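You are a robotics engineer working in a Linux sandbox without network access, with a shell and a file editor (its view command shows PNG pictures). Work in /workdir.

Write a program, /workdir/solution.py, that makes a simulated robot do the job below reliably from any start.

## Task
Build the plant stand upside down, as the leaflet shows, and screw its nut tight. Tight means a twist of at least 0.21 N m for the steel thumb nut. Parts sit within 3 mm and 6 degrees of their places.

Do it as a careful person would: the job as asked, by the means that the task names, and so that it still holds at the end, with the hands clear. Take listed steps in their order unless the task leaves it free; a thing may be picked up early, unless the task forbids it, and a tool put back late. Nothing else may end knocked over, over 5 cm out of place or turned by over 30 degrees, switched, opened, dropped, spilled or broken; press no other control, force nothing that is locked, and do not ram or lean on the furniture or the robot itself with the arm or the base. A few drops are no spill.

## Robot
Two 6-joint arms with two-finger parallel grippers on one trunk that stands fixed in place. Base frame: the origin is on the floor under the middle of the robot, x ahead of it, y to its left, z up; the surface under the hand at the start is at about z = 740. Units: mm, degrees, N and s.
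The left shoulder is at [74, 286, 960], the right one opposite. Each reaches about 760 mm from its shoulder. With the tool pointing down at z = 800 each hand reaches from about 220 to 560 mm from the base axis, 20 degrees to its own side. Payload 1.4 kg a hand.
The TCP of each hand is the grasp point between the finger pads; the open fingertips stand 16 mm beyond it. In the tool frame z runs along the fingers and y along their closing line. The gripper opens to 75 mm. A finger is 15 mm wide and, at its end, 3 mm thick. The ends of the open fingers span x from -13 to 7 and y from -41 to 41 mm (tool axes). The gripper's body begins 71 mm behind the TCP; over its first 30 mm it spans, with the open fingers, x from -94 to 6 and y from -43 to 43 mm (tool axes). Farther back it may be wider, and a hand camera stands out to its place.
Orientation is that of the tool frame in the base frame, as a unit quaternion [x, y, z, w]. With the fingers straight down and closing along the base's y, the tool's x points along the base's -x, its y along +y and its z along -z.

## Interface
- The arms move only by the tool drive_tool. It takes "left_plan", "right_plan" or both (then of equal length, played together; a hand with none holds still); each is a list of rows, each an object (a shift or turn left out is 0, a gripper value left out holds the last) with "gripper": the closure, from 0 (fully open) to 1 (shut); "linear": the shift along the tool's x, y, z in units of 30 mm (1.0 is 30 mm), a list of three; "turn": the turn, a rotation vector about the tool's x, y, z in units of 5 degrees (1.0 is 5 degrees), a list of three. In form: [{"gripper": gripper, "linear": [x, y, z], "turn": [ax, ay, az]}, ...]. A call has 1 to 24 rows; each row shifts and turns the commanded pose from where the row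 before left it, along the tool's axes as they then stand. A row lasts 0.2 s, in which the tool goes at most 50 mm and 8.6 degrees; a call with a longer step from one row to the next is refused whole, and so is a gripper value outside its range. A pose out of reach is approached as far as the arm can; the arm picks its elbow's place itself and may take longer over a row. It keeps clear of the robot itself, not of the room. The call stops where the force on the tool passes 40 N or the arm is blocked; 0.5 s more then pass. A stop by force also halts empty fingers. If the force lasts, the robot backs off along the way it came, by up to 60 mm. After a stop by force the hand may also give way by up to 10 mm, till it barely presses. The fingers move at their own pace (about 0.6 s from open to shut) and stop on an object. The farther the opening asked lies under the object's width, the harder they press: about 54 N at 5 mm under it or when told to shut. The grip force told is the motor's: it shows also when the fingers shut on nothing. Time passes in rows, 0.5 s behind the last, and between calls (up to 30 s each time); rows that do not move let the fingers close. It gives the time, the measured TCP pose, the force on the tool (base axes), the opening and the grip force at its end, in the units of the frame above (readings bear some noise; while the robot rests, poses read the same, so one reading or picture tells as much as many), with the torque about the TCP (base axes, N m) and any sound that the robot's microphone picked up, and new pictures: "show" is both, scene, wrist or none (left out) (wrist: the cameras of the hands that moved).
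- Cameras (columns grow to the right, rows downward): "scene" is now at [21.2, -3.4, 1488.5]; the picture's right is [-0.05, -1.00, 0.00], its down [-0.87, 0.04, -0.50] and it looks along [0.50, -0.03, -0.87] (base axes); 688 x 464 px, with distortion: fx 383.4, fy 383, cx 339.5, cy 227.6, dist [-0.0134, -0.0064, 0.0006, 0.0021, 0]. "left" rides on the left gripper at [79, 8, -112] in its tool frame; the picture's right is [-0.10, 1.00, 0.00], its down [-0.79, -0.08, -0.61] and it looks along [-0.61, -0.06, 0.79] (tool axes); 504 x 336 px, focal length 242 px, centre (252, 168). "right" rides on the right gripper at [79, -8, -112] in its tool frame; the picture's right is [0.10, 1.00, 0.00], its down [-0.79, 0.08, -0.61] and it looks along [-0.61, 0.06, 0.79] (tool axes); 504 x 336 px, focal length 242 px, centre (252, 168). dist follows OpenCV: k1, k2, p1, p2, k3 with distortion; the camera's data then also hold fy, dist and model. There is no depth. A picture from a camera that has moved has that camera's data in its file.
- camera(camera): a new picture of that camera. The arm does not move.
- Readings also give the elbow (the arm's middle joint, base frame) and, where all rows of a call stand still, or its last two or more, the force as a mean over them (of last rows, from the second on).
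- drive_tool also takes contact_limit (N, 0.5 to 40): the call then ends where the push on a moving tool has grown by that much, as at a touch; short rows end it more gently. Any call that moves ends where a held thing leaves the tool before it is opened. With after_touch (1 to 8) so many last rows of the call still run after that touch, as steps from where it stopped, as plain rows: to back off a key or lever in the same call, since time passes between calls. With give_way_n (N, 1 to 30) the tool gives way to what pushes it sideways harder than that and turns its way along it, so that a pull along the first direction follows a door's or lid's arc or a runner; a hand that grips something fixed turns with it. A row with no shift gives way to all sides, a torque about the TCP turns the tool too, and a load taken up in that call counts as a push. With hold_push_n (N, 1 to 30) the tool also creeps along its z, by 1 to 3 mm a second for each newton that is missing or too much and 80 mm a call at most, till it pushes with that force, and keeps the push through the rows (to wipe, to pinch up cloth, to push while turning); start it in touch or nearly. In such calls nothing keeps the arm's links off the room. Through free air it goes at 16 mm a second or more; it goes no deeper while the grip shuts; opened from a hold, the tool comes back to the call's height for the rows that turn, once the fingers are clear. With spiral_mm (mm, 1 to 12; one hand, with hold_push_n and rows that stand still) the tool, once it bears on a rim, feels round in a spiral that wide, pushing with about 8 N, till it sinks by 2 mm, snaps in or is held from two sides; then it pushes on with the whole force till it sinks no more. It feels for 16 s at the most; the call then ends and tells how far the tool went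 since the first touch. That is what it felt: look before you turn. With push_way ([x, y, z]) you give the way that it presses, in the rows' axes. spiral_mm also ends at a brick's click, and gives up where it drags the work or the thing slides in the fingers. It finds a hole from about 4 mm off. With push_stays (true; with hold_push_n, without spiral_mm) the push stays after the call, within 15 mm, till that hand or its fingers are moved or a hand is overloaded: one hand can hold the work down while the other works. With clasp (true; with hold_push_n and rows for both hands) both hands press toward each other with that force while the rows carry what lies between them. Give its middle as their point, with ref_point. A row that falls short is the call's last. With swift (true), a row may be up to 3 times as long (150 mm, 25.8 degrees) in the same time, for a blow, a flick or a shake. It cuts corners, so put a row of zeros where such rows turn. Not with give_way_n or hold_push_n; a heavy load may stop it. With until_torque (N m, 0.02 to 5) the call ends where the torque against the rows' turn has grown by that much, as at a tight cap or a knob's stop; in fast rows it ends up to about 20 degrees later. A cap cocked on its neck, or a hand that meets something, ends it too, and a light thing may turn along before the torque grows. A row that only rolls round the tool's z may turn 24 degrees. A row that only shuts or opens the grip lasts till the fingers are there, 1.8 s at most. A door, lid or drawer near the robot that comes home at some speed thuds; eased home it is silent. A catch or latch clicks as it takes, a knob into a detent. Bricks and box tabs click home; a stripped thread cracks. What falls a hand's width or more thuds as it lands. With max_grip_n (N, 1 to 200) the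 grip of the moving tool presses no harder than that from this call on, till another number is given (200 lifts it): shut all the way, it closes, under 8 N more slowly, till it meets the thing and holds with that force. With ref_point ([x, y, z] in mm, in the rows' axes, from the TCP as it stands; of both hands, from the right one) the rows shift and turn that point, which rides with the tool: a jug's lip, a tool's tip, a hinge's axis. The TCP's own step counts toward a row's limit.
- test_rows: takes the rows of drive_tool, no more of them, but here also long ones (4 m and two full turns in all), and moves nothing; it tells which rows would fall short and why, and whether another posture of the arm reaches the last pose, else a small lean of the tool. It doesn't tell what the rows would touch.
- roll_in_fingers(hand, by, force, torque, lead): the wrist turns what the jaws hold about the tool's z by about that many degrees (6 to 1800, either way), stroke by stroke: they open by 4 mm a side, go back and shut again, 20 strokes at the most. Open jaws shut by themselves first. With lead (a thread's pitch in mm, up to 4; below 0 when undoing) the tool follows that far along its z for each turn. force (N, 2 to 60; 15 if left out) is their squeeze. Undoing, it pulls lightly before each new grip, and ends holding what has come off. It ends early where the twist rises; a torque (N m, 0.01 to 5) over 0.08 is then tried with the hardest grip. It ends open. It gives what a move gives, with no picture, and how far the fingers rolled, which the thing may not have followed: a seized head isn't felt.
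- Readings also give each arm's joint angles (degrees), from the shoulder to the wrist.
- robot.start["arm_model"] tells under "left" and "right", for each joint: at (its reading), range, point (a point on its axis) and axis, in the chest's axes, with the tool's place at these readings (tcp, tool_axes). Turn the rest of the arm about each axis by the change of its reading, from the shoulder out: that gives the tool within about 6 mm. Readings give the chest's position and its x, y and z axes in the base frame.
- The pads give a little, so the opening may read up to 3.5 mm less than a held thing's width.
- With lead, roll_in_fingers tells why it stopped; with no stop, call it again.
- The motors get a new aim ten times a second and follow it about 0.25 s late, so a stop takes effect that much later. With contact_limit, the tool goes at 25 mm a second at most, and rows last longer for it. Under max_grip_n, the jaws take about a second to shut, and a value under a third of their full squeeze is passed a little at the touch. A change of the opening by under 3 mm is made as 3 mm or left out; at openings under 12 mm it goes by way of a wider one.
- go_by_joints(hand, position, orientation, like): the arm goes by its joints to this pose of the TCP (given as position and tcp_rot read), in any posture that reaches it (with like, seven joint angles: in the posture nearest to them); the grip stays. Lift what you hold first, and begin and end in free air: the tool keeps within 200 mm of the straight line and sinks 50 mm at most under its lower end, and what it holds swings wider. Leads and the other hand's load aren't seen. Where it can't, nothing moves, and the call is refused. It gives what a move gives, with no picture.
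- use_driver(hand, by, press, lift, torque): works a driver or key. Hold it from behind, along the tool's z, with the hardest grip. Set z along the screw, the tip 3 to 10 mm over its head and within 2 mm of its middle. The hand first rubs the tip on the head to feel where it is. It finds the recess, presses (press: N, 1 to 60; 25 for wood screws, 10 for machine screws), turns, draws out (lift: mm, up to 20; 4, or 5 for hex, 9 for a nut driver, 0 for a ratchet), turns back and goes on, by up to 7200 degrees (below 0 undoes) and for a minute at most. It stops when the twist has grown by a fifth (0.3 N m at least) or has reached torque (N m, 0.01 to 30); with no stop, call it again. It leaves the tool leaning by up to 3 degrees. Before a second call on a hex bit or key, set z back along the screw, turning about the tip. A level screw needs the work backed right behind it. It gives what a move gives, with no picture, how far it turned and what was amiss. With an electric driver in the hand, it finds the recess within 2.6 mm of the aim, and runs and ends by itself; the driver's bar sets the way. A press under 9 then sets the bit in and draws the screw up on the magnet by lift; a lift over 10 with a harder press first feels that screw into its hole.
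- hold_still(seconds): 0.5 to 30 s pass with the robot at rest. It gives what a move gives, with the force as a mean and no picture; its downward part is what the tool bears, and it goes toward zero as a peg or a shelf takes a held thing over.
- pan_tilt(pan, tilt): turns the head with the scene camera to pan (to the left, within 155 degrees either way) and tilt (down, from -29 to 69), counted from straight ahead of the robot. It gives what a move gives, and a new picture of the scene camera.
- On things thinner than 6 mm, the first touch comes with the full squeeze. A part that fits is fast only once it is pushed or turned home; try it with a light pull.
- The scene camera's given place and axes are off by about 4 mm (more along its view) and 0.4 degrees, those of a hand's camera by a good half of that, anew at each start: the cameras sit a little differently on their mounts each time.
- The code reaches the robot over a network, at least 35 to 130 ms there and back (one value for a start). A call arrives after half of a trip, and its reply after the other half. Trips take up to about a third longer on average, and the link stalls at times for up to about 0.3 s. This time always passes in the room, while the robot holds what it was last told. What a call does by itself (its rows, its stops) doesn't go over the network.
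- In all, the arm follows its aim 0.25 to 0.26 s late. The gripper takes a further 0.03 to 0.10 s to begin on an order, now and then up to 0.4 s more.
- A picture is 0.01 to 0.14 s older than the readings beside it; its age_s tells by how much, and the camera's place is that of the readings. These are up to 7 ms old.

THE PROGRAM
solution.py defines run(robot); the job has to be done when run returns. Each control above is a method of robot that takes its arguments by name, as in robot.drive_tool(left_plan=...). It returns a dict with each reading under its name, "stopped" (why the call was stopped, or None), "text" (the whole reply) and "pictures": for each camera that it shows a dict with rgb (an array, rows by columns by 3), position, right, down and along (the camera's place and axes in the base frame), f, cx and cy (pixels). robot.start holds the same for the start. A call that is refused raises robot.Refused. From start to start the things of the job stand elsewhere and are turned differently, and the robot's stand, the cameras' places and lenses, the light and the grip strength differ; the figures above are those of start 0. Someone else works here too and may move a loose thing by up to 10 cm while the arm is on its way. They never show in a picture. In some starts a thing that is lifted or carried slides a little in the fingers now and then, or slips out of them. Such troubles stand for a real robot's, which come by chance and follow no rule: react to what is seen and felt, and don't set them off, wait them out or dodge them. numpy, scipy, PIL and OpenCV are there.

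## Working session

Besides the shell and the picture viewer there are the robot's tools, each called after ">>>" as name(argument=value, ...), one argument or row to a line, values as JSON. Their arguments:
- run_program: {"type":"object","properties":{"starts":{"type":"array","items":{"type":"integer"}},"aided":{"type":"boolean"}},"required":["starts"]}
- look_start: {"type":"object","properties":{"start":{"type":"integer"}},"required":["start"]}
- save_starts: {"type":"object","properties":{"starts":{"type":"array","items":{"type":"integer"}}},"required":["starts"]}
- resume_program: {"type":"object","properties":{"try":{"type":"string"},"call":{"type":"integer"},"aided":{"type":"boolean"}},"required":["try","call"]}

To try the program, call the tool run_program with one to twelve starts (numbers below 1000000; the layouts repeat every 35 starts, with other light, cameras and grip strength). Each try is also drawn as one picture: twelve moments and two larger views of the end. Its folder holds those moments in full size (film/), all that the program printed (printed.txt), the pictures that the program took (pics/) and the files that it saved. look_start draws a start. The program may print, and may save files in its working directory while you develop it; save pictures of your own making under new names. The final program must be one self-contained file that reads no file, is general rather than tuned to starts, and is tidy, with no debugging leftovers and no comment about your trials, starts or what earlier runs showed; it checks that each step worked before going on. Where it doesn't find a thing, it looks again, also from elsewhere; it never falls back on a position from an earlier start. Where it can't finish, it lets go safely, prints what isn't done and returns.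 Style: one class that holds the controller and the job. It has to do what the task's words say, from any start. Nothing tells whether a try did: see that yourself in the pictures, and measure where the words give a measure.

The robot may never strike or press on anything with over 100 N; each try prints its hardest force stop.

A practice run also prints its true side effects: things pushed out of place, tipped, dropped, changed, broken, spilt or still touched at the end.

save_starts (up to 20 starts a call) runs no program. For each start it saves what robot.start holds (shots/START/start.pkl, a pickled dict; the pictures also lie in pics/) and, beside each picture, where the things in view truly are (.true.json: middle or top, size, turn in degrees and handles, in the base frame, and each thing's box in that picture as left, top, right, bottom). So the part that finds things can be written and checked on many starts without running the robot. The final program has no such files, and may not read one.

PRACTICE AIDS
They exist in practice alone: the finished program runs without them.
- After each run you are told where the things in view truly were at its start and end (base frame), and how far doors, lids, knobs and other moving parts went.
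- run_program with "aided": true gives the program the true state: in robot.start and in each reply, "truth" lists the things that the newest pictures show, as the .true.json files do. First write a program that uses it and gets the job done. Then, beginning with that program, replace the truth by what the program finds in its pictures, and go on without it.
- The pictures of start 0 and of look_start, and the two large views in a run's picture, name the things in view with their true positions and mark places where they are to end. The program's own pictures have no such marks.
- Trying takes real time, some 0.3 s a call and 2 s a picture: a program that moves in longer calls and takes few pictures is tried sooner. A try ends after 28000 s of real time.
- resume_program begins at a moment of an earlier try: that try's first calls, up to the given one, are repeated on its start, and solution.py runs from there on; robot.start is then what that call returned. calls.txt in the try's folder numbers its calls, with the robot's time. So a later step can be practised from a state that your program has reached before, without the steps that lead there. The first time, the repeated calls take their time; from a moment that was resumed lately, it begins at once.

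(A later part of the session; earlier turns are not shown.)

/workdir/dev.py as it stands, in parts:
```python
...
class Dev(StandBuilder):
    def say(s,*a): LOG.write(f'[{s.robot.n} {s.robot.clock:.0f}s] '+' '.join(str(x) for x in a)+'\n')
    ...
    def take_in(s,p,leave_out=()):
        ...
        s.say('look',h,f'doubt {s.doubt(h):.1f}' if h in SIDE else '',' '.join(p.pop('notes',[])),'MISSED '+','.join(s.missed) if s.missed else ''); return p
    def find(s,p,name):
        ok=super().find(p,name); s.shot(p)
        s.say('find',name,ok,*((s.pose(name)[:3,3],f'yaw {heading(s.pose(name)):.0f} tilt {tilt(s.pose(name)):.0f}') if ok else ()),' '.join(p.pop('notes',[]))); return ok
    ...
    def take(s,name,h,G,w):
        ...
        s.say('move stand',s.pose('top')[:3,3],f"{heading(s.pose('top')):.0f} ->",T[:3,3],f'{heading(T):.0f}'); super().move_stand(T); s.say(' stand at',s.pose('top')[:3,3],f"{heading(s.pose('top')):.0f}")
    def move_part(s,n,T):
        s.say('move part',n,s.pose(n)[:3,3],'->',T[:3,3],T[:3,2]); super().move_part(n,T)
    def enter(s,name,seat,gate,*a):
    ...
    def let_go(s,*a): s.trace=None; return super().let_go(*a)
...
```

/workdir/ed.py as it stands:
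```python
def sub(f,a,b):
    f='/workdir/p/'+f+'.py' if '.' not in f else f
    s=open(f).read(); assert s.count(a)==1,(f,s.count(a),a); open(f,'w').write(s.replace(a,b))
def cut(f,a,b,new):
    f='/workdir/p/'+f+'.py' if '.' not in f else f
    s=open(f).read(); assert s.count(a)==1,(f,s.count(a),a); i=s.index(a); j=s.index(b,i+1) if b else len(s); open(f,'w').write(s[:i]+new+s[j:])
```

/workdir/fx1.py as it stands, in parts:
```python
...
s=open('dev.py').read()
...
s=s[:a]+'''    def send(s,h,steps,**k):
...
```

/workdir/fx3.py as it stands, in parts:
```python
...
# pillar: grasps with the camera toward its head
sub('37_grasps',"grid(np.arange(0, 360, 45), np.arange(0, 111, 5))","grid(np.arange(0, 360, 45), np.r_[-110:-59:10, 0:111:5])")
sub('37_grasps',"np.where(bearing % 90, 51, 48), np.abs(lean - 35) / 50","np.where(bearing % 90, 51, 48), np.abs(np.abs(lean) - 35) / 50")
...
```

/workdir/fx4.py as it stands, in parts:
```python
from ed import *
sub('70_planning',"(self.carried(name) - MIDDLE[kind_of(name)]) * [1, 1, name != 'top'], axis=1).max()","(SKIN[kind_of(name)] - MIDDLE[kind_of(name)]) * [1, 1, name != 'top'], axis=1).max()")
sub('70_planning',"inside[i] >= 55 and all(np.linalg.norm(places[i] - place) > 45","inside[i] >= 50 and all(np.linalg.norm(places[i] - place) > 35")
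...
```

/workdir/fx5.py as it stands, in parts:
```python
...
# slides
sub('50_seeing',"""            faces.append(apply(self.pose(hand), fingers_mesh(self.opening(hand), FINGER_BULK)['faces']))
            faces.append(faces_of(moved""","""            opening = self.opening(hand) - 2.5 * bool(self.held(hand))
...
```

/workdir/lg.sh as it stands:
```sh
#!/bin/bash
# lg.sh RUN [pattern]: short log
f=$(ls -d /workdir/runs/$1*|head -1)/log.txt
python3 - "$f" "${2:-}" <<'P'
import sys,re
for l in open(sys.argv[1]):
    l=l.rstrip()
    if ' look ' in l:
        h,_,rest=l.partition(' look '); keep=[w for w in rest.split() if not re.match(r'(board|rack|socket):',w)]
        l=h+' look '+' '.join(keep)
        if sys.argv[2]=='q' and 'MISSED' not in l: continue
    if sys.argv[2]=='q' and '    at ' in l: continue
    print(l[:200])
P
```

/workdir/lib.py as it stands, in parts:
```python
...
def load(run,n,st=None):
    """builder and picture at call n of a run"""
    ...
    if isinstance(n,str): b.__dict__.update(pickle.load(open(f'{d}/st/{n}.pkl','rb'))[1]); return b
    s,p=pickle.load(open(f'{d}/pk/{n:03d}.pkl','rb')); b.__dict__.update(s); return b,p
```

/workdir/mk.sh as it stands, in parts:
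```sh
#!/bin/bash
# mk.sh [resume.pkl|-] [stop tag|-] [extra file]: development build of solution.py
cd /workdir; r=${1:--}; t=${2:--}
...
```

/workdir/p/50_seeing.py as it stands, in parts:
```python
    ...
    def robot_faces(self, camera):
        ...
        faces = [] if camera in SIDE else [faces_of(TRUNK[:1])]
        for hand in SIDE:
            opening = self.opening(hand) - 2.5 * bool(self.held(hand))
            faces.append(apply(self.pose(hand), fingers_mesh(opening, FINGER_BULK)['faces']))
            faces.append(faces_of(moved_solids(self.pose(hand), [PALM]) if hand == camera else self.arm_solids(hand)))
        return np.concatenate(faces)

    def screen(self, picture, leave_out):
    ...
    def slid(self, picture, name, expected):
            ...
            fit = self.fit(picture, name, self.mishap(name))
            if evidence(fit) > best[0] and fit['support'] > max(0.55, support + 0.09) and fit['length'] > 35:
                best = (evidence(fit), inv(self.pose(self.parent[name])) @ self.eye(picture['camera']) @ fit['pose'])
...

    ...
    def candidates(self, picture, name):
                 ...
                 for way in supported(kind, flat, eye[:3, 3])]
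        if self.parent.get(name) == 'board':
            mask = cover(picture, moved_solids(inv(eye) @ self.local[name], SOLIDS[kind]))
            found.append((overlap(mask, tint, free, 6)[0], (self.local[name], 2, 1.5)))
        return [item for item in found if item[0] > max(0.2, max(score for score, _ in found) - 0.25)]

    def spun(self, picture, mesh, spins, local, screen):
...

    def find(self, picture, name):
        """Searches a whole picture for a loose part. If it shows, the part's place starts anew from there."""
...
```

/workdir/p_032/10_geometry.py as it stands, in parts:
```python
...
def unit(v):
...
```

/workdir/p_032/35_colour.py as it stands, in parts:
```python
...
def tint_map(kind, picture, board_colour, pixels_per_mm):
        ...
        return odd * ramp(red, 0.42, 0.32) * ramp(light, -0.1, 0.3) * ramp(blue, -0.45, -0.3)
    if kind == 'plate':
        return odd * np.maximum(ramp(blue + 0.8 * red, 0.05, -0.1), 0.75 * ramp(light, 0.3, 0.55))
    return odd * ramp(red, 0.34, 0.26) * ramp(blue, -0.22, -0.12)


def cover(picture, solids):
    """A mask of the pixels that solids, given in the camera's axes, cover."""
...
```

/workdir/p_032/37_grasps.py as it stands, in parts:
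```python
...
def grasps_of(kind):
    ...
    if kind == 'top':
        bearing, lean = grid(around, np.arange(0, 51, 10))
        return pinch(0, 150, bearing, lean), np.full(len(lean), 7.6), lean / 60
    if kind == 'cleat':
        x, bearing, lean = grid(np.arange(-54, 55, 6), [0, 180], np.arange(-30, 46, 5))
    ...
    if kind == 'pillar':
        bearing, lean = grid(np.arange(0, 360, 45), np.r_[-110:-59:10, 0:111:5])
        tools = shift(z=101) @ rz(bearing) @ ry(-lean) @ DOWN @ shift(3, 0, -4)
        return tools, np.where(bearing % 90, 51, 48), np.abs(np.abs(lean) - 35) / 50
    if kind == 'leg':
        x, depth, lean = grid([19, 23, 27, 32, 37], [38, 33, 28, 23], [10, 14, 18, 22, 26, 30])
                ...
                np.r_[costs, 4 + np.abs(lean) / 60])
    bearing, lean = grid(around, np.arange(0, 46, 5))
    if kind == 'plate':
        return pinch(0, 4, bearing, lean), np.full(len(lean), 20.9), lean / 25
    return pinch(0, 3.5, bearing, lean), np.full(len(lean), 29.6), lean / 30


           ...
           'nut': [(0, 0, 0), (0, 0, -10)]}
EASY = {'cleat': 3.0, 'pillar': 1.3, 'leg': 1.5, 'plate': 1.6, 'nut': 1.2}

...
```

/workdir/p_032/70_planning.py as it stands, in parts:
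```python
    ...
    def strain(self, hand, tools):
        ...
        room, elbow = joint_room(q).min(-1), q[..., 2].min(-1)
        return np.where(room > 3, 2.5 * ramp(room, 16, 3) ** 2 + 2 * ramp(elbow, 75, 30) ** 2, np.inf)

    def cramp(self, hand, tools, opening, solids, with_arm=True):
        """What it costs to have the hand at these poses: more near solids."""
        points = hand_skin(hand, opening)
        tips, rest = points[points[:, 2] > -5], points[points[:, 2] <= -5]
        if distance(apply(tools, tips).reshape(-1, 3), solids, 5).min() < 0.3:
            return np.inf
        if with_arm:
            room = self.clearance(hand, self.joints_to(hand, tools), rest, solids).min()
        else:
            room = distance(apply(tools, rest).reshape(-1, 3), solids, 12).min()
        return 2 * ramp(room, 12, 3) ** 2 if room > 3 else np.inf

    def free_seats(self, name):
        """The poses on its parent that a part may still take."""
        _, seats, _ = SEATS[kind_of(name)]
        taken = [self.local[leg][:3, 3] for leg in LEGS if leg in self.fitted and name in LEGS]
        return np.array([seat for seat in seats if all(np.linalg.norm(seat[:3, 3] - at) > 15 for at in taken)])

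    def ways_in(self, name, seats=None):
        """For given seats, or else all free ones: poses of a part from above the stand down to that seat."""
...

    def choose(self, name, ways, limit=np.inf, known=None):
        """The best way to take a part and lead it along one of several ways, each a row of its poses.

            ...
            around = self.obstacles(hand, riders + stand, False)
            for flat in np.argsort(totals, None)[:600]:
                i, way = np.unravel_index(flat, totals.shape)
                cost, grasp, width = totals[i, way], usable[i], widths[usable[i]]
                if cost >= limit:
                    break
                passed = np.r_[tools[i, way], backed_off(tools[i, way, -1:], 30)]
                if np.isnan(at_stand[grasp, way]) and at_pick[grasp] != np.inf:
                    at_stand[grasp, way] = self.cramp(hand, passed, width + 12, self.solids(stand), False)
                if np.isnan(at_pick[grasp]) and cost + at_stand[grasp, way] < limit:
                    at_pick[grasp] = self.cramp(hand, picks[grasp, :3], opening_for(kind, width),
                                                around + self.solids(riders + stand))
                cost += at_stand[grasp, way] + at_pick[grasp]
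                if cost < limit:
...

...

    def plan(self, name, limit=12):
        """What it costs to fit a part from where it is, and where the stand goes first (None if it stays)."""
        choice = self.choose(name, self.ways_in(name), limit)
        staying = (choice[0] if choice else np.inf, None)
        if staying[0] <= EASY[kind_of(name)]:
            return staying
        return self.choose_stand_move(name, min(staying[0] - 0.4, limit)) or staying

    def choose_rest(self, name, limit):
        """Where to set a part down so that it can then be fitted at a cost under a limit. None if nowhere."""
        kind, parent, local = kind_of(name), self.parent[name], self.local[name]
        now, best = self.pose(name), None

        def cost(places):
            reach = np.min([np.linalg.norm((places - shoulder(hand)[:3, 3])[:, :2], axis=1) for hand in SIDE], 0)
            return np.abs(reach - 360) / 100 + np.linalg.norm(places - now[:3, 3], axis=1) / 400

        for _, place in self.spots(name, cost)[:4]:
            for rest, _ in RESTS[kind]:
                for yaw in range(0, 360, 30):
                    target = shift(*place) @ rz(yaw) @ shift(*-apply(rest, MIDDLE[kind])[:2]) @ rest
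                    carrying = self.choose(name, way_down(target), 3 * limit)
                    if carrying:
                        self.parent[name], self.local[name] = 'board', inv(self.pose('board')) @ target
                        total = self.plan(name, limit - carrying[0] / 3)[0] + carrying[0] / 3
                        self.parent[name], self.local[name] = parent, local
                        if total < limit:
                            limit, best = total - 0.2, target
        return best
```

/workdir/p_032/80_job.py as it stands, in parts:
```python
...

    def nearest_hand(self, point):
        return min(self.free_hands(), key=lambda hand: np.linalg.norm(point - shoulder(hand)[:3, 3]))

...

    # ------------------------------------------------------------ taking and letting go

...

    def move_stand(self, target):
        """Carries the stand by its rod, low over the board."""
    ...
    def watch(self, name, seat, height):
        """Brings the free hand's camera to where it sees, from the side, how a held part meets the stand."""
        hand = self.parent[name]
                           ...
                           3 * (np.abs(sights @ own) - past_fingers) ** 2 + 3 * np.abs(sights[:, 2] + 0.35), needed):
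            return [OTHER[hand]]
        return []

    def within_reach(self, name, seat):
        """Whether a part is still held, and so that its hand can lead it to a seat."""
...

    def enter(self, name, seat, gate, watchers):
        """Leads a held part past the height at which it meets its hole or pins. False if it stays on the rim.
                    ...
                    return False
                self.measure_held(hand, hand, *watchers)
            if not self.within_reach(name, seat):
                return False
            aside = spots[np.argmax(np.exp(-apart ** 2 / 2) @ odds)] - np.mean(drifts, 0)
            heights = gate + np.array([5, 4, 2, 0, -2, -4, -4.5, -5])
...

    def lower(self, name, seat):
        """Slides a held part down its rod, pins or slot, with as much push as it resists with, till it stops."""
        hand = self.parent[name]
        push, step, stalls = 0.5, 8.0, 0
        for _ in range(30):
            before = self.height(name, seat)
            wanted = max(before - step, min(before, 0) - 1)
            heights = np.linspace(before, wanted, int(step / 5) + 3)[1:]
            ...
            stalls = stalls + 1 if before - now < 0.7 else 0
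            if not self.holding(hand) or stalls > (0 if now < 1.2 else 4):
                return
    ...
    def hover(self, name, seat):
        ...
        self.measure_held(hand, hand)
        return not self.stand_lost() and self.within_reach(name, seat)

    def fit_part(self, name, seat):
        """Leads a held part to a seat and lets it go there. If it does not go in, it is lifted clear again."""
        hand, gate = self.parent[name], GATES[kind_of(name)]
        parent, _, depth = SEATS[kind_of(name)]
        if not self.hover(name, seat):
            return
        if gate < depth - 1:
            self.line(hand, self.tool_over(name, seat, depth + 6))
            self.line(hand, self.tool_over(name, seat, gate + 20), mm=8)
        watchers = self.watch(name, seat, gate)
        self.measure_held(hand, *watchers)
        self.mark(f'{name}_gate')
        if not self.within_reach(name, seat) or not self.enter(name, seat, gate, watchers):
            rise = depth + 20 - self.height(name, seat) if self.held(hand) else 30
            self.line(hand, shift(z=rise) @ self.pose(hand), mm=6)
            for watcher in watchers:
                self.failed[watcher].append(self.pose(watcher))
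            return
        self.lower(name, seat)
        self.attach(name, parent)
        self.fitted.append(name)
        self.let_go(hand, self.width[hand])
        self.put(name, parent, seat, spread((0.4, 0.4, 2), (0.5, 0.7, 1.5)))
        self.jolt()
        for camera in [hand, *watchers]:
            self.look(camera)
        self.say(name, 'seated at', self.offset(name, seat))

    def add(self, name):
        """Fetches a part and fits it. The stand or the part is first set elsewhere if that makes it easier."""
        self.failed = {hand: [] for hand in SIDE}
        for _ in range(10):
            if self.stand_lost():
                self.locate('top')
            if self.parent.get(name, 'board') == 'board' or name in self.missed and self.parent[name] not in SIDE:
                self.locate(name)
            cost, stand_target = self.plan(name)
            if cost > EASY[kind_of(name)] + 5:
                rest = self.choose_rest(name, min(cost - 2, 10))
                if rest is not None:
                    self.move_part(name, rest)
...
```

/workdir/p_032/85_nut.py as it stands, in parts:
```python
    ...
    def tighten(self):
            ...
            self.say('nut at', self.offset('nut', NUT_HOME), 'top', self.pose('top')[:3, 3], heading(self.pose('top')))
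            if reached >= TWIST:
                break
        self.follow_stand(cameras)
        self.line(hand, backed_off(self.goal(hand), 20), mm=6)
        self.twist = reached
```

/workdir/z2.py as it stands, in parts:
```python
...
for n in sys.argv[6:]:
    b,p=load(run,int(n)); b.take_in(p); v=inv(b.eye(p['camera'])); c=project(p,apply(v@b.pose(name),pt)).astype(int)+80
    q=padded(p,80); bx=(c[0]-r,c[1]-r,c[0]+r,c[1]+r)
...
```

```bash
cd /workdir; sed -i 's/b,p=load(run,int(n)); b.take_in(p)/b,p=load(run,int(n)); b.unsettled={}; p.pop("robot",0); b.take_in(p)/' z2.py; sed -i "s/s,p=pickle.load(open(f'{d}\/pk/s,p=pickle.load(open(f'{d}\/pk/" lib.py; ./lg.sh 031_start72 | sed -n '/take nut/,/nut_done/p' | grep -v "    at " | sed -E 's/(leg[1-4]|cleat|pillar|plate|top):[0-9./]+ ?//g' | cut -c1-120 | head -24; python z2.py 031_start72 nut "(0,0,8)" 45 4 382 384 388 392
```

```text
[357 593s] take nut left lean 15 [-2.6  0.  20.8]
[360 597s] look left doubt 0.4 nut:0.14/74/2 WIDE-nut:0.14/74/1 MISSED nut
[360 597s]  took False gap 55.9
[362 600s] look scene nut:0.15/26/3 MISSED nut
[362 600s] find nut True [473.6 350.4 752.5] yaw -3 tilt 0 nut:0.84/27/0
[365 605s] look left doubt 0.4
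[365 605s] find nut True [473.2 350.1 752.7] yaw -1 tilt 0 nut:0.77/61/0
[365 605s] take nut left lean 15 [-1.8  1.8 20.8]
[368 609s] look left doubt 0.3 nut:0.80/73/1
[370 611s] look left doubt 0.3 nut:0.79/89/2
[372 614s]  took True gap 28.9 [-0.  -0.  -0.   0.  -0.2  0.1]
[374 616s] look left doubt 0.3 nut:0.83/83/1
[374 616s] MARK nut_held
[376 620s] look left doubt 0.4 nut:0.74/77/1
[378 626s] look right doubt 0.4 nut:0.73/25/2
[378 626s] MARK nut_gate
[380 627s] look left doubt 0.4 nut:0.69/77/1
[381 627s] look right doubt 0.4 nut:0.68/27/3
[387 638s] look left doubt 0.5 nut:0.71/77/2
[388 638s] SLID nut right [ -2.6  -0.2   2.4   1.5 -14.   -0.3]
[388 638s] look right doubt 0.4 nut:0.51/28/3 nut:0.67/32/2
[388 638s] enter nut False
[392 649s] SLID nut left [ 1.2  0.1 -2.1 -1.9 13.6  0.2]
[392 649s] look left doubt 0.4 nut:0.47/90/9 nut:0.70/76/0Traceback (most recent call last):
  File "/workdir/z2.py", line 5, in <module>
    b,p=load(run,int(n)); b.unsettled={}; p.pop("robot",0); b.take_in(p); v=inv(b.eye(p['camera'])); c=project(p,apply(v@b.pose(name),pt)).astype(int)+80
        ~~~~^^^^^^^^^^^^
  File "/workdir/lib.py", line 38, in load
    s,p=pickle.load(open(f'{d}/pk/{n:03d}.pkl','rb')); b.__dict__.update(s); return b,p
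                    ~~~~^^^^^^^^^^^^^^^^^^^^^^^^^^^^
FileNotFoundError: [Errno 2] No such file or directory: '/workdir/runs/031_start72/pk/382.pkl'
```

```bash
cd /workdir; cat > fx6.py <<'E'
from ed import *
sub('50_seeing',"fit['support'] > max(0.55, support + 0.09) and fit['length'] > 35:","fit['support'] - 6 / fit['length'] > max(0.52, support + 0.06):")
# ---- find with two pictures
sub('50_seeing','''        if self.parent.get(name) == 'board':
            mask = cover(picture, moved_solids(inv(eye) @ self.local[name], SOLIDS[kind]))
            found.append((overlap(mask, tint, free, 6)[0], (self.local[name], 2, 1.5)))
        return [item for item in found if item[0] > max(0.2, max(score for score, _ in found) - 0.25)]
''','''        found = [item for item in found if item[0] > found[0][0] - 0.25]
        if self.parent.get(name) == 'board':
            mask = cover(picture, moved_solids(inv(eye) @ self.local[name], SOLIDS[kind]))
            found.append((max(overlap(mask, tint, free, 6)[0], 0.1), (self.local[name], 2, 1.5)))
        return found
''')
cut('50_seeing',"    def find(self, picture, name):",None,'''    def find(self, picture, name, earlier=None):
        """Searches a whole picture for a loose part. If it shows, the part's place starts anew from there.

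        If the part was found in an earlier picture, the pose has to suit both.
        """
        kind = kind_of(name)
        riders = self.riders(name)
        picture['view'] = inv(self.eye(picture['camera'])) @ self.pose('board')
        picture['screen'] = self.screen(picture, [*riders, *self.missed])
        mesh = self.whole(name)
        period = 360 if set(riders[1:]) & set(LEGS) else SPIN.get(kind, 0)
        expected = apply(self.local[name], MIDDLE[kind]) if self.parent.get(name) == 'board' else np.full(3, np.inf)

        def refit(shown, local, covariance):
            fit = fit_outline(shown, mesh, shown['view'] @ local, covariance, shown['screen'], self.rng)
            if fit is None or fit['length'] < 12:
                return 0, local, covariance
            narrowed = inv(inv(covariance) + fit['information']) + spread(0.5, 0.5)
            return fit['support'] - 2 / fit['length'], inv(shown['view']) @ fit['pose'], narrowed

        best = (0, None, None)
        for region, (local, height, lean) in self.candidates(picture, name):
            height, lean = (6, max(lean, 5)) if earlier else (height, lean)
            covariance = turned(inv(level(local)) @ local, spread((7 if kind == 'cleat' else 4, 4, height), (lean, lean, 7)))
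            support, local, narrowed = refit(picture, local, covariance)
            if support and period:
                local = self.spun(picture, mesh, np.arange(0, period, 4), local, picture['screen'])
                covariance = covariance + spread(0, (0, 0, 4))
                support, local, narrowed = refit(picture, local, covariance)
            if support > 0.35 and earlier:
                before, local, covariance = refit(earlier, local, 2 * narrowed)
                support, local, _ = refit(picture, local, covariance)
                support = (2 * min(support, before) + max(support, before)) / 3
            if support > 0.35:
                score = region + 1.5 * support - 0.3 * (tilt(local) > 50 and kind in ('cleat', 'plate', 'nut'))
                score += 0.25 * (np.linalg.norm(apply(local, MIDDLE[kind]) - expected) < 25)
                best = max(best, (score, local, turned(inv(local), covariance)), key=lambda item: item[0])
        if best[0] < 1.05:
            return False
        self.put(name, 'board', *best[1:])
        for other in riders:
            self.measure(picture, other)
        return name in self.seen
''')
sub('dev.py','''    def find(s,p,name):
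        ok=super().find(p,name)''','''    def find(s,p,name,*a):
        ok=super().find(p,name,*a)''')
sub('lib.py',"b.__dict__.update(s); return b,p","b.__dict__.update(s); p.pop('robot',0); return b,p")
E
python fx6.py; cat > s8.py <<'E'
from lib import *
def two(run,name,n1,n2):
    b,p=load(run,n1); b.take_in(p,[name]); b.find(p,name); print(run,n1,apply(b.pose(name),MIDDLE[name]),tilt(b.pose(name)).round(1)); L=b.local[name]
    b,q=load(run,n2); b.take_in(q,[name]); b.local[name]=L; t=time.time(); print(b.find(q,name,p),n2,apply(b.pose(name),MIDDLE[name]),tilt(b.pose(name)).round(1),time.time()-t)
two('032_start92','nut',377,411); two('032_start92','nut',411,377);two('032_start75','nut',421,433)
b,p=load('032_start92',411); b.take_in(p,['nut']); print(b.find(p,'nut'),b.pose('nut')[:3,3])
E
export OMP_NUM_THREADS=1 OPENBLAS_NUM_THREADS=1; python s8.py; cat t1.py | head -30
```

```text
032_start92 377 [434.33 446.81 749.81] 36.6
True 411 [434.06 445.72 751.23] 36.8 0.2610480785369873
032_start92 411 [434.22 445.74 751.11] 37.2
True 377 [433.92 446.46 750.67] 36.6 0.27201104164123535
032_start75 421 [509.66 490.55 747.97] 18.6
True 433 [509.56 490.58 748.06] 19.0 0.39232420921325684
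True [437.85 441.53 744.21]
from lib import *
from g2 import true_world
ims=[]
for i in map(int,sys.argv[1:]):
    t=time.time(); b=StandBuilder(Fake(start(i))); W=true_world(i); pic=b.note('scene',b.reply['pictures']['scene'])
    ok=b.find_board(pic); b.take_in(pic,['board']); e=twist(inv(W['board'])@b.pose('board')); s=f'{i:2d} {ok:d} B({e[0]:.0f},{e[1]:.0f},{e[5]*57:.1f}) miss{sorted(b.missed)} '
    for n in('top','cleat','pillar','plate','nut'):
        if not b.find(pic,n): s+=f'{n}:- '; continue
        if n not in W: s+=f'{n}:? '; continue
        h={'top':0,'cleat':9,'pillar':63.5,'plate':6,'nut':8.5}[n]; d=apply(b.pose(n),[0,0,h])-apply(W[n],[0,0,h])-(b.pose('board')-W['board'])[:3,3]
        s+=f"{n}:{np.linalg.norm(d[:2]):.0f},{d[2]:.0f},t{tilt(b.pose(n)):.0f}/{W[n+'_tilt']}"+(f",y{wrap(heading(b.pose(n))-heading(W[n]),SPIN.get(n,180)):.0f} " if n in('top','cleat','pillar') and W[n+'_tilt']==0 else ' ')
    print(s,f'{time.time()-t:.0f}s',flush=True); ims.append(overlay(b,pic,(90,110,600,360),1.5,text=str(i)))
mont(ims,3,'v/m.png')
```

```bash
cd /workdir; cat > fx7.py <<'E'
from ed import *
# ---- grasps
sub('37_grasps',"""        bearing, lean = grid(around, np.arange(0, 51, 10))
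        return pinch(0, 150, bearing, lean), np.full(len(lean), 7.6), lean / 60
""","""        lowest, bearing, lean = grid([150, 159], around, np.arange(0, 51, 10))
        return pinch(0, lowest, bearing, lean), np.full(len(lean), 7.6), lean / 60 + (lowest - 150) / 6
""")
sub('37_grasps',"""        bearing, lean = grid(np.arange(0, 360, 45), np.r_[-110:-59:10, 0:111:5])
        tools = shift(z=101) @ rz(bearing) @ ry(-lean) @ DOWN @ shift(3, 0, -4)
        return tools, np.where(bearing % 90, 51, 48), np.abs(np.abs(lean) - 35) / 50
""","""        by_head = grid([101], np.arange(0, 360, 45), np.r_[-110:-59:10, 0:111:5])
        by_shaft = grid([63, 19], np.arange(0, 360, 45), np.r_[-130:-49:10, 50:131:10])
        z, bearing, lean = np.c_[by_head, by_shaft]
        return (shift(z=z) @ rz(bearing) @ ry(-lean) @ DOWN @ shift(3, 0, -4),
                np.where(z < 80, 39, np.where(bearing % 90, 51, 48)), np.abs(np.abs(lean) - 35) / 50 + (101 - z) / 25)
""")
sub('37_grasps',"""    bearing, lean = grid(around, np.arange(0, 46, 5))
    if kind == 'plate':
        return pinch(0, 4, bearing, lean), np.full(len(lean), 20.9), lean / 25
    return pinch(0, 3.5, bearing, lean), np.full(len(lean), 29.6), lean / 30
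""","""    if kind == 'plate':
        bearing, lean = grid(around, np.arange(0, 46, 5))
        return pinch(0, 4, bearing, lean), np.full(len(lean), 20.9), lean / 25
    lowest, bearing, lean = grid([3.5, 6.5, 9.5], around, np.arange(0, 46, 5))
    return pinch(0, lowest, bearing, lean), np.full(len(lean), 29.6), lean / 30 + (lowest - 3.5) / 4
""")
sub('37_grasps',"EASY = {","LET_GO_BY = {'cleat': 6, 'pillar': 6, 'leg': 24, 'plate': 6, 'nut': 0}  # how far over its seat, if it has to be\nEASY = {")
# ---- planning
cut('70_planning',"    def cramp(self","    def free_seats",'''    def cramp(self, hand, tools, opening, solids, with_arm=True):
        """What it costs to have the hand at these poses: more near solids.

        A grasp that is planned has to leave room for the millimetres by which it will be off once it is made.
        """
        points, spare = hand_skin(hand, opening), 0 if self.held(hand) else 2
        tips, rest = points[points[:, 2] > -5], points[points[:, 2] <= -5]
        if distance(apply(tools, tips).reshape(-1, 3), solids, 5).min() < spare - 1.7:
            return np.inf
        if with_arm:
            room = self.clearance(hand, self.joints_to(hand, tools), rest, solids).min()
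        else:
            room = distance(apply(tools, rest).reshape(-1, 3), solids, 12).min()
        return 2 * ramp(room, 12, 3) ** 2 if room > spare + 1 else np.inf

''')
sub('70_planning',"np.where(room > 3, 2.5","np.where(room > (1 if self.held(hand) else 3), 2.5")
cut('70_planning',"    def ways_in(self","    def choose(self",'''    def ways_in(self, name, seats=None, above=0):
        """For given seats, or else all free ones: poses of a part from over the stand down to a height above that seat."""
        parent, _, depth = SEATS[kind_of(name)]
        lifts = shift(z=np.linspace(depth + 15, above, 4))
        return self.pose(parent) @ lifts @ (self.free_seats(name) if seats is None else seats)[:, None]

    def choose_seat(self, name, seat=None):
        """The seat that a held part can best be led to, and how far over it the hand has to stop.

        None if there is no such seat, or if the part is not held any more.
        """
        hand, seats = self.parent.get(name), self.free_seats(name) if seat is None else seat[None]
        if hand in SIDE and self.holding(hand):
            for above in range(0, LET_GO_BY[kind_of(name)] + 1, 6):
                choice = self.choose(name, self.ways_in(name, seats, above))
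                if choice:
                    return seats[choice[4]], above
        return None

''')
sub('70_planning',"""                    at_pick[grasp] = self.cramp(hand, picks[grasp, :3], opening_for(kind, width),
                                                around + self.solids(riders + stand))
""","""                    beside = around + self.solids(riders[1:] + stand)
                    at_pick[grasp] = self.cramp(hand, picks[grasp, :3], opening_for(kind, width), beside + self.solids([name]))
                    if at_pick[grasp] < np.inf == self.cramp(hand, picks[grasp, 2:3], width, beside, False):
                        at_pick[grasp] = np.inf
""")
cut('70_planning',"\n    def plan(self",None,'''    def plan(self, name, limit=12):
        """What it costs to fit a part from where it is, and where the stand goes first (None if it stays)."""
        choice = self.choose(name, self.ways_in(name), limit)
        staying = (choice[0] if choice else np.inf, None)
        if staying[0] <= EASY[kind_of(name)]:
            return staying
        return self.choose_stand_move(name, min(staying[0] - 0.4, limit)) or staying

    def handy_spots(self, name):
        """Free places for a part, the best first: in easy reach, and not far from where it is."""
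        def cost(places):
            reach = np.min([np.linalg.norm((places - shoulder(hand)[:3, 3])[:, :2], axis=1) for hand in SIDE], 0)
            return np.abs(reach - 360) / 100 + np.linalg.norm(places - self.pose(name)[:3, 3], axis=1) / 400

        return [place for _, place in self.spots(name, cost)]

    def choose_rest(self, name, limit):
        """Where to set a part down so that it can then be fitted at a cost under a limit. None if nowhere."""
        kind, parent, local = kind_of(name), self.parent[name], self.local[name]
        best = None
        for place in self.handy_spots(name)[:4]:
            for rest, _ in RESTS[kind]:
                for yaw in range(0, 360, 30):
                    target = shift(*place) @ rz(yaw) @ shift(*-apply(rest, MIDDLE[kind])[:2]) @ rest
                    carrying = self.choose(name, way_down(target), 3 * limit)
                    if carrying:
                        self.parent[name], self.local[name] = 'board', inv(self.pose('board')) @ target
                        total = self.plan(name, limit - carrying[0] / 3)[0] + carrying[0] / 3
                        self.parent[name], self.local[name] = parent, local
                        if total < limit:
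                            limit, best = total - 0.2, target
        return best

    def choose_touchdown(self, name):
        """Where a held part can be brought down to the board leaning as it does. None if nowhere."""
        leaning = frame(self.pose(name)[:3, :3])
        points = apply(leaning, SKIN[kind_of(name)])
        resting = shift(*-points.mean(0)[:2], -points[:, 2].min()) @ leaning
        targets = np.array([shift(*place) @ rz(yaw) @ resting for place in self.handy_spots(name)[:8] for yaw in (0, -45, 45)])
        choice = self.choose(name, np.concatenate([way_down(target) for target in targets])) if len(targets) else None
        return choice and targets[choice[4]]
''')
# ---- job
sub('80_job',"""        for hand in SIDE:
            self.calibrate(hand)
""","""        for hand in SIDE:
            self.calibrate(hand)
        for name in self.loose():
            if name not in self.local or name in self.missed:
                self.locate(name)
""")
cut('80_job',"    def nearest_hand(self","    # ------------------------------------------------------------ taking",'''    def close_look(self, point, reach, cost, leave_out=()):
        """A picture of a point from about this far, by the nearest free hand that can take one. Else None."""
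        for hand in sorted(self.free_hands(), key=lambda hand: np.linalg.norm(point - shoulder(hand)[:3, 3])):
            if not self.held(OTHER[hand]):
                self.park(OTHER[hand])
            if self.opening(hand) < 60:
                self.grip(hand, FULL_OPENING)
            if self.go_and_see(hand, point[None], [reach, reach + 40, reach + 90], range(20, 71, 10),
                               lambda sights: cost(sights) + self.rng.uniform(0, 0.3, len(sights))):
                return self.look(hand, leave_out)
        return None

    def middle(self, name):
        return apply(self.pose(name), MIDDLE[kind_of(name)])

    def lies_flat(self, name):
        """Whether a part stands upright or upside down on the board, away from its edges."""
        local = self.local[name]
        inside = (np.abs(apply(local, MIDDLE[kind_of(name)])[:2]) < [140, 380]).all()
        return inside and abs(wrap(tilt(local), 180)) < 3 and abs(apply(local, SKIN[kind_of(name)])[:, 2].min()) < 2

    def examine(self, name):
        """Finds a part anew from close by, where it is expected: from two sides unless it lies flat."""
        reach = 300 if name == 'top' else 210
        if self.parent[name] == 'rack':
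            self.close_look(self.middle(name), reach, lambda sights: 2 * sights[:, 2])
            return name in self.seen
        first = self.close_look(self.middle(name), reach, lambda sights: 2 * sights[:, 2], self.riders(name))
        if first is None or not self.find(first, name):
            return False
        if self.lies_flat(name):
            return True
        sight = unit(self.middle(name) - self.eye(first['camera'])[:3, 3])
        second = self.close_look(self.middle(name), reach, lambda sights: 6 * np.abs(sights @ sight - 0.6), self.riders(name))
        return second is None or self.find(second, name, first)

    def locate(self, name):
        """Makes sure from close by how a part lies. If it is not there, searches the whole table for it.

        False if it is not found; then it is not reckoned with any more.
        """
        for spot in [None] * 3 + [(0, 380), (-60, 130), (60, -100), (0, -400), (-120, 500), (130, 500), (60, 100), None]:
            if name in self.local and (name not in self.missed or self.parent[name] == 'rack'):
                if self.examine(name):
                    return True
                self.attach(name, 'board')
                self.missed.add(name)
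            if spot is None:
                self.survey()
            else:
                picture = self.close_look(apply(self.pose('board'), (*spot, 0)), 360, lambda sights: 2 * sights[:, 2])
                if picture:
                    self.find(picture, name)
        if name != 'top':
            for known in (self.parent, self.local):
                known.pop(name, None)
            self.missed.discard(name)
        return False

    def require(self, name):
        """Locates a part, and those near it that are not where they were."""
        if not self.locate(name):
            raise RuntimeError(f'the {name} is not found')
        for other in self.loose():
            if other in self.missed and np.linalg.norm(self.middle(other) - self.middle(name)) < 220:
                self.locate(other)

''')
sub('80_job',"""    def move_stand(self, target):""",'''    def put_down(self, hand):
        """Gets rid of what a hand holds, from as low as can be."""
        name = self.held(hand)
        target = self.choose_touchdown(name)
        if target is not None:
            self.move_part(name, target)
        if self.held(hand):
            self.attach(name, 'board')
            self.let_go(hand, self.width[hand])
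        self.missed.add(name)

    def move_stand(self, target):''')
cut('80_job',"    def within_reach(self","    def enter(self","")
sub('80_job',"            if not self.within_reach(name, seat):\n                return False\n            aside","            if not self.choose_seat(name, seat):\n                return False\n            aside")
sub('80_job',"""            return [OTHER[hand]]
        return []
""","""            return OTHER[hand]
        self.park(OTHER[hand])
        return 'scene'
""")
sub('80_job','''"""Brings the free hand's camera to where it sees, from the side, how a held part meets the stand."""''',
 '''"""Gives a second camera that sees how a held part meets the stand: if it can be, the other hand's from the side."""''')
sub('80_job',"def enter(self, name, seat, gate, watchers):","def enter(self, name, seat, gate, watcher):")
sub('80_job',"self.measure_held(hand, hand, *watchers)","self.measure_held(hand, hand, watcher)")
sub('80_job',"""    def lower(self, name, seat):
        \"\"\"Slides a held part down its rod, pins or slot, with as much push as it resists with, till it stops.\"\"\"
        hand = self.parent[name]
""","""    def lower(self, name, seat, above):
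        \"\"\"Slides a held part down its rod, pins or slot till it stops, or to a height if that is above its seat.

        The hand pushes as hard as the part resists, and rocks it where it sticks.
        \"\"\"
        hand = self.parent[name]
""")
sub('80_job',"wanted = max(before - step, min(before, 0) - 1)","wanted = max(before - step, above or min(before, 0) - 1)")
sub('80_job',"if not self.holding(hand) or stalls > (0 if now < 1.2 else 4):","if not self.holding(hand) or stalls > (0 if now < 1.2 else 4) or above and now < above + 2:")
sub('80_job',"return not self.stand_lost() and self.within_reach(name, seat)","return not self.stand_lost() and bool(self.choose_seat(name, seat))")
cut('80_job',"    def fit_part(self",None,'''    def fit_part(self, name, seat):
        """Leads a held part to a seat and lets it go there. If it does not go in, it is lifted clear again."""
        hand, gate, depth = self.parent[name], GATES[kind_of(name)], SEATS[kind_of(name)][2]
        if not self.hover(name, seat):
            return
        if gate < depth - 1:
            self.line(hand, self.tool_over(name, seat, depth + 6))
            self.line(hand, self.tool_over(name, seat, gate + 20), mm=8)
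        watcher = self.watch(name, seat, gate)
        self.measure_held(hand, watcher)
        self.mark(f'{name}_gate')
        if self.choose_seat(name, seat) and self.enter(name, seat, gate, watcher):
            self.seat(name, seat, [hand, watcher])
            return
        rise = depth + 20 - self.height(name, seat) if self.held(hand) else 30
        self.line(hand, shift(z=rise) @ self.pose(hand), mm=6)
        if watcher in SIDE:
            self.failed[watcher].append(self.pose(watcher))

    def seat(self, name, seat, cameras):
        """Slides a part that has entered as far down as its hand can, lets it go, and looks at it."""
        hand, parent = self.parent[name], SEATS[kind_of(name)][0]
        _, above = self.choose_seat(name, seat) or (seat, LET_GO_BY[kind_of(name)])
        if self.held(hand):
            self.lower(name, seat, above)
        left_at = seat @ shift(z=max(self.height(name, seat), 0))
        self.attach(name, parent)
        self.fitted.append(name)
        self.unsettled[name] = seat
        self.let_go(hand, self.width[hand])
        self.put(name, parent, left_at, spread((0.4, 0.4, 2), (0.5, 0.7, 1.5)))
        self.jolt()
        for camera in cameras:
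            self.look(camera)

    def check_seat(self, name, tolerance):
        """Sees whether a part that was let go on the stand is home. If it stands higher, slides it on down."""
        seat = self.unsettled[name]
        for _ in range(3):
            if name in self.missed or np.sqrt(self.covariance[self.slot[name], self.slot[name]][2, 2]) > 0.8:
                self.jolt()
                self.close_look(self.middle(name), 220, lambda sights: -3 * sights[:, 2])
        self.say(name, 'seated at', self.offset(name, seat), name in self.missed)
        if name in self.missed:
            self.attach(name, 'board')
            self.fitted.remove(name)
            del self.unsettled[name]
        elif self.height(name, seat) < tolerance:
            del self.unsettled[name]
        else:
            choice = self.choose(name, np.array([[self.pose(name), self.pose(self.parent[name]) @ seat]]))
            if choice and self.take(name, *choice[1:4]):
                self.fitted.remove(name)
                del self.unsettled[name]
                self.seat(name, seat, [choice[1]])

    def prepare(self, name):
        """Sets the stand or a part elsewhere if that makes the part easier to fit. True if it can be fetched now."""
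        if self.parent.get(name) not in [*SIDE, 'rack'] or self.parent[name] == 'rack' and name in self.missed:
            self.require(name)
        cost, stand_target = self.plan(name)
        if cost > EASY[kind_of(name)] + 5:
            rest = self.choose_rest(name, min(cost - 2, 12))
            if rest is not None:
                self.move_part(name, rest)
                return False
        if stand_target is not None:
            self.require('top')
            self.move_stand(stand_target)
        elif self.parent[name] in SIDE:
            self.put_down(self.parent[name])
            return False
        return not self.stand_lost()

    def add(self, name):
        """Fetches a part and fits it, till it is seen to be home."""
        self.failed = {hand: [] for hand in SIDE}
        for attempt in range(14):
            if self.stand_lost():
                self.require('top')
            if name not in self.fitted:
                if not self.choose_seat(name) and self.prepare(name):
                    choice = self.choose(name, self.ways_in(name))
                    if choice:
                        self.fetch(name, choice)
                place = self.choose_seat(name)
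                if place and not self.stand_lost():
                    self.fit_part(name, place[0])
            if name in self.unsettled:
                self.check_seat(name, min(1.6 + 0.3 * attempt, 2.5))
            if name in self.fitted and name not in self.unsettled:
                self.mark(f'{name}_done')
                return
        raise RuntimeError(f'the {name} does not go into its place')

    def mark(self, tag):
        pass

    def build(self):
        """Does the job. Where it cannot, it frees its hands and tells what is left."""
        try:
            if 'board' not in self.local:
                self.begin()
                self.mark('begun')
            for name in PARTS[1:]:
                if name not in self.fitted:
                    self.add(name)
            self.tighten()
            self.mark('tight')
        except (RuntimeError, self.robot.Refused) as trouble:
            left = [name for name in PARTS[1:] if name not in self.fitted or name in self.unsettled]
            print(f'Stopped: {trouble}. Not fitted: {", ".join(left) or "nothing"}. The nut is not tight.')
            self.say('STOPPED', trouble)
            for hand in SIDE:
                if self.held(hand):
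                    self.put_down(hand)
        if 'board' in self.local:
            for hand in SIDE:
                self.park(hand)

''')
sub('85_nut',"""            if reached >= TWIST:
                break
        self.follow_stand(cameras)
        self.line(hand, backed_off(self.goal(hand), 20), mm=6)
        self.twist = reached
""","""            tight = reached >= TWIST and self.height('nut', NUT_HOME) < 3
            if tight:
                break
        self.line(hand, backed_off(self.goal(hand), 20), mm=6)
        if not tight:
            raise RuntimeError('the nut does not come tight')
        print(f'The stand is built, and its nut took a twist of {reached:.2f} N m.')
""")
sub('dev.py',"    def move_part(s,n,T):","    def put_down(s,h):\n        s.say('put down',s.held(h)); super().put_down(h)\n    def locate(s,n):\n        ok=super().locate(n); s.say('locate',n,ok); return ok\n    def move_part(s,n,T):")
E
python fx7.py; ./mk.sh; grep -n "def middle\|def seat\|self.middle\|self.seat(" p/*.py | head -20; export OMP_NUM_THREADS=1 OPENBLAS_NUM_THREADS=1; (python t6.py 9 22 5 32 > t6a.txt 2>&1 &) ; timeout 500 python t6.py 4 31 0 12 ; cat t6a.txt; grep -ah "seated at" runs/03[12]*/log.txt | awk '{print $3, $NF}' | tr -d ']' | sort | awk '{a[$1]=a[$1]" "$2} END{for(k in a) print k,a[k]}'
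```

```text
p/80_job.py:64:    def middle(self, name):
p/80_job.py:77:            self.close_look(self.middle(name), reach, lambda sights: 2 * sights[:, 2])
p/80_job.py:79:        first = self.close_look(self.middle(name), reach, lambda sights: 2 * sights[:, 2], self.riders(name))
p/80_job.py:84:        sight = unit(self.middle(name) - self.eye(first['camera'])[:3, 3])
p/80_job.py:85:        second = self.close_look(self.middle(name), reach, lambda sights: 6 * np.abs(sights @ sight - 0.6), self.riders(name))
p/80_job.py:116:            if other in self.missed and np.linalg.norm(self.middle(other) - self.middle(name)) < 220:
p/80_job.py:357:            self.seat(name, seat, [hand, watcher])
p/80_job.py:364:    def seat(self, name, seat, cameras):
p/80_job.py:386:                self.close_look(self.middle(name), 220, lambda sights: -3 * sights[:, 2])
p/80_job.py:399:                self.seat(name, seat, [choice[1]])
 4 [315,70,-30]cleat:2.3l,5,x-13 pillar:0.3l,50 L1:0.9r,26 [315,70,45]L2:0.9r,26 [285,50,60]L3:0.8r,18 [285,50,90]L4:0.8r,18 plate:0.1l,0 nut:0.0l,0 l168,15 7s
31 [365,-10,-30]cleat:1.4l,30,x-5 pillar:0.0l,35 L1:0.8r,26 L2:0.8r,26 [365,-10,-45]L3:0.9r,18 [365,-10,-90]L4:0.8r,18 plate:1.0l,20 nut:0.6l,15 l168,15 8s
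 0 [445,-10,-15]cleat:2.9l,30,x-5 pillar:0.2l,40 L1:1.4r,30 [365,-10,0]L2:0.8r,26 [365,-50,-45]L3:0.7r,18 [355,-20,-90]L4:0.7r,18 plate:1.0l,20 nut:0.6l,15 l168,15 9s
12 [395,20,-15]cleat:2.4l,20,x9 pillar:0.5l,60 L1:1.0r,30 L2:1.2r,30 [375,-10,-60]L3:1.0r,18 [375,-10,-90]L4:0.9r,18 plate:1.5l,35 nut:0.6l,15 l168,15 5s
 9 [400,30,-15]cleat:2.8l,5,x-13 pillar:0.0l,35 L1:1.2r,30 L2:1.4r,30 [381,0,-75]L3:1.3r,18 [381,0,-90]L4:1.2r,18 plate:1.4l,30 nut:0.6l,15 l168,15 7s
22 cleat:3.0l,45,x-37 pillar:0.3l,50 [395,20,15]L1:1.0r,30 L2:1.2r,30 [375,-10,60]L3:1.0r,18 [375,-10,90]L4:0.9r,18 plate:1.3l,30 nut:0.6l,15 l168,15 6s
 5 cleat:2.9l,45,x-37 pillar:0.2l,45 [375,30,0]L1:1.0r,30 L2:1.0r,30 [375,30,-90]L3:1.7r,22 [375,30,-90]L4:1.7r,22 plate:1.2l,25 nut:0.6l,15 l168,15 5s
32 cleat:2.4r,5,x13 pillar:0.0r,35 L1:1.0r,18 L2:0.7r,18 L3:0.8r,18 [362,-134,-15]L4:0.7r,18 plate:0.0r,0 nut:0.2r,0 r168,15 7s
leg1   -0.2 -0.3 -0.6 -0.7 -1.3 -2.1 -2.7 0.2 0.3 1.4
leg2    -0.2 -0.5 -1.1 -1.2 -1.2 -1.3 -1.5 0.2
pillar    -0.1 -0.3 0.1 0.2 0.3 0.3 0.4 0.4 0.6
leg3  -0.3 -0.4 -0.5 -0.8 -0.9 -1.1 -1.4 -1.5 -1.7
nut   -0.1 -0.2 0.1 0.2 0.3
leg4   -0.1 -0.3 -0.4 -1.2 -1.3 -1.3 -1.5
plate   -0.4 0.1 0.1 0.1 0.2 0.2 0.6
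cleat    0.2 0.2 0.2 0.3 0.4 0.4 0.4 0.4 0.5 0.5 0.5 0.5
```

```bash
cd /workdir; cat > s9.py <<'E'
from t6 import *
def last(run): return max(int(os.path.basename(f)[:-4]) for f in glob.glob(f'runs/{run}/pk/*.pkl'))
for run,name,n in (('032_start79','pillar',0),('032_start92','nut',387),('032_start82','pillar',0),('032_start101','cleat',0),('032_start70','leg4',0),('032_start102','cleat',0)):
    b,p=load(run,n or last(run)); t=time.time(); print(run,name,b.parent[name],b.pose(name)[:3,3],b.missed,end=' ')
    if b.parent[name] in SIDE:
        c=b.choose_seat(name); print('seat',c and c[1],'touchdown',b.choose_touchdown(name) is not None,end=' ')
    print(step(b,name),f'{time.time()-t:.0f}s',flush=True)
E
export OMP_NUM_THREADS=1 OPENBLAS_NUM_THREADS=1; timeout 560 python s9.py
```

```text
032_start79 pillar board [634.2  366.8  763.11] set() <438,304,90>pillar:0.4l,55  5s
032_start92 nut board [437.08 441.81 743.33] set() [380,-7,15]nut:NONE  16s
032_start82 pillar board [589.46 263.87 771.36] {'plate'} pillar:NONE  8s
032_start101 cleat left [333.8  190.04 800.05] {'pillar'} seat 0 touchdown True cleat:1.5l,30,x4  0s
032_start70 leg4 right [ 417.57 -412.29  810.88] set() seat 0 touchdown True L4:0.0r,18  0s
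032_start102 cleat board [ 343.3  -234.31  752.41] {'nut'} cleat:2.3r,5,x13  0s
```

```bash
cd /workdir; cat > fx8.py <<'E'
from ed import *
sub('70_planning',"""            for flat in np.argsort(totals, None)[:600]:
                i, way = np.unravel_index(flat, totals.shape)
                cost, grasp, width = totals[i, way], usable[i], widths[usable[i]]
                if cost >= limit:
                    break
                passed = np.r_[tools[i, way], backed_off(tools[i, way, -1:], 30)]
                if np.isnan(at_stand[grasp, way]) and at_pick[grasp] != np.inf:
""","""            checks = 0
            for i, way in zip(*np.unravel_index(np.argsort(totals, None), totals.shape)):
                cost, grasp, width = totals[i, way], usable[i], widths[usable[i]]
                if cost >= limit or checks > 1200:
                    break
                if at_pick[grasp] == np.inf:
                    continue
                checks += 1
                passed = np.r_[tools[i, way], backed_off(tools[i, way, -1:], 30)]
                if np.isnan(at_stand[grasp, way]):
""")
E
python fx8.py; export OMP_NUM_THREADS=1 OPENBLAS_NUM_THREADS=1; sed -i "s/for run,name,n in (/for run,name,n in (('032_start92','nut',377),('032_start92','nut',387),)  or (/" s9.py; timeout 560 python s9.py; cat r2.py | head -30
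```

```text
032_start92 nut board [435.27 441.39 746.34] set() nut:1.6l,25  3s
032_start92 nut board [437.08 441.81 743.33] set() nut:2.3l,25  5s
from t6 import *
def why(b,n,hands=SIDE):
    T=b.pose(n); print(n,T[:3,3],heading(T))
    for h in hands:
        g,w,c=GRASPS[kind_of(n)]; at=T@g; picks=np.stack([backed_off(at,45),backed_off(at,20),at,shift(z=50)@at],1)
        st=b.strain(h,picks); ok=np.flatnonzero(np.isfinite(st)); out=[]
        for i in ok:
            cr=b.cramp(h,picks[i,:3],opening_for(kind_of(n),w[i]),b.obstacles(h,[],False)); q=b.joints_to(h,picks[i])
            out.append((round(float(c[i]+st[i]+cr),1),int(i),round(float(st[i]),1),round(float(cr),1),round(180-tilt(at[i])),round(body_room(h,q).min()),q[2].round()))
        print(h,len(ok)); [print('  ',o) for o in sorted(out,key=lambda o:(o[0],-o[5]))[:5]]
if __name__=='__main__':
  for i in (5,9,29):
    b=ideal(i); print(i,b.pose('board')[:3,3],heading(b.pose('board')))
    for n in PARTS[1:5]: step(b,n)
    why(b,'leg3',['right'])
```

```bash
cd /workdir; ./mk.sh
```

```text
(no output)
```

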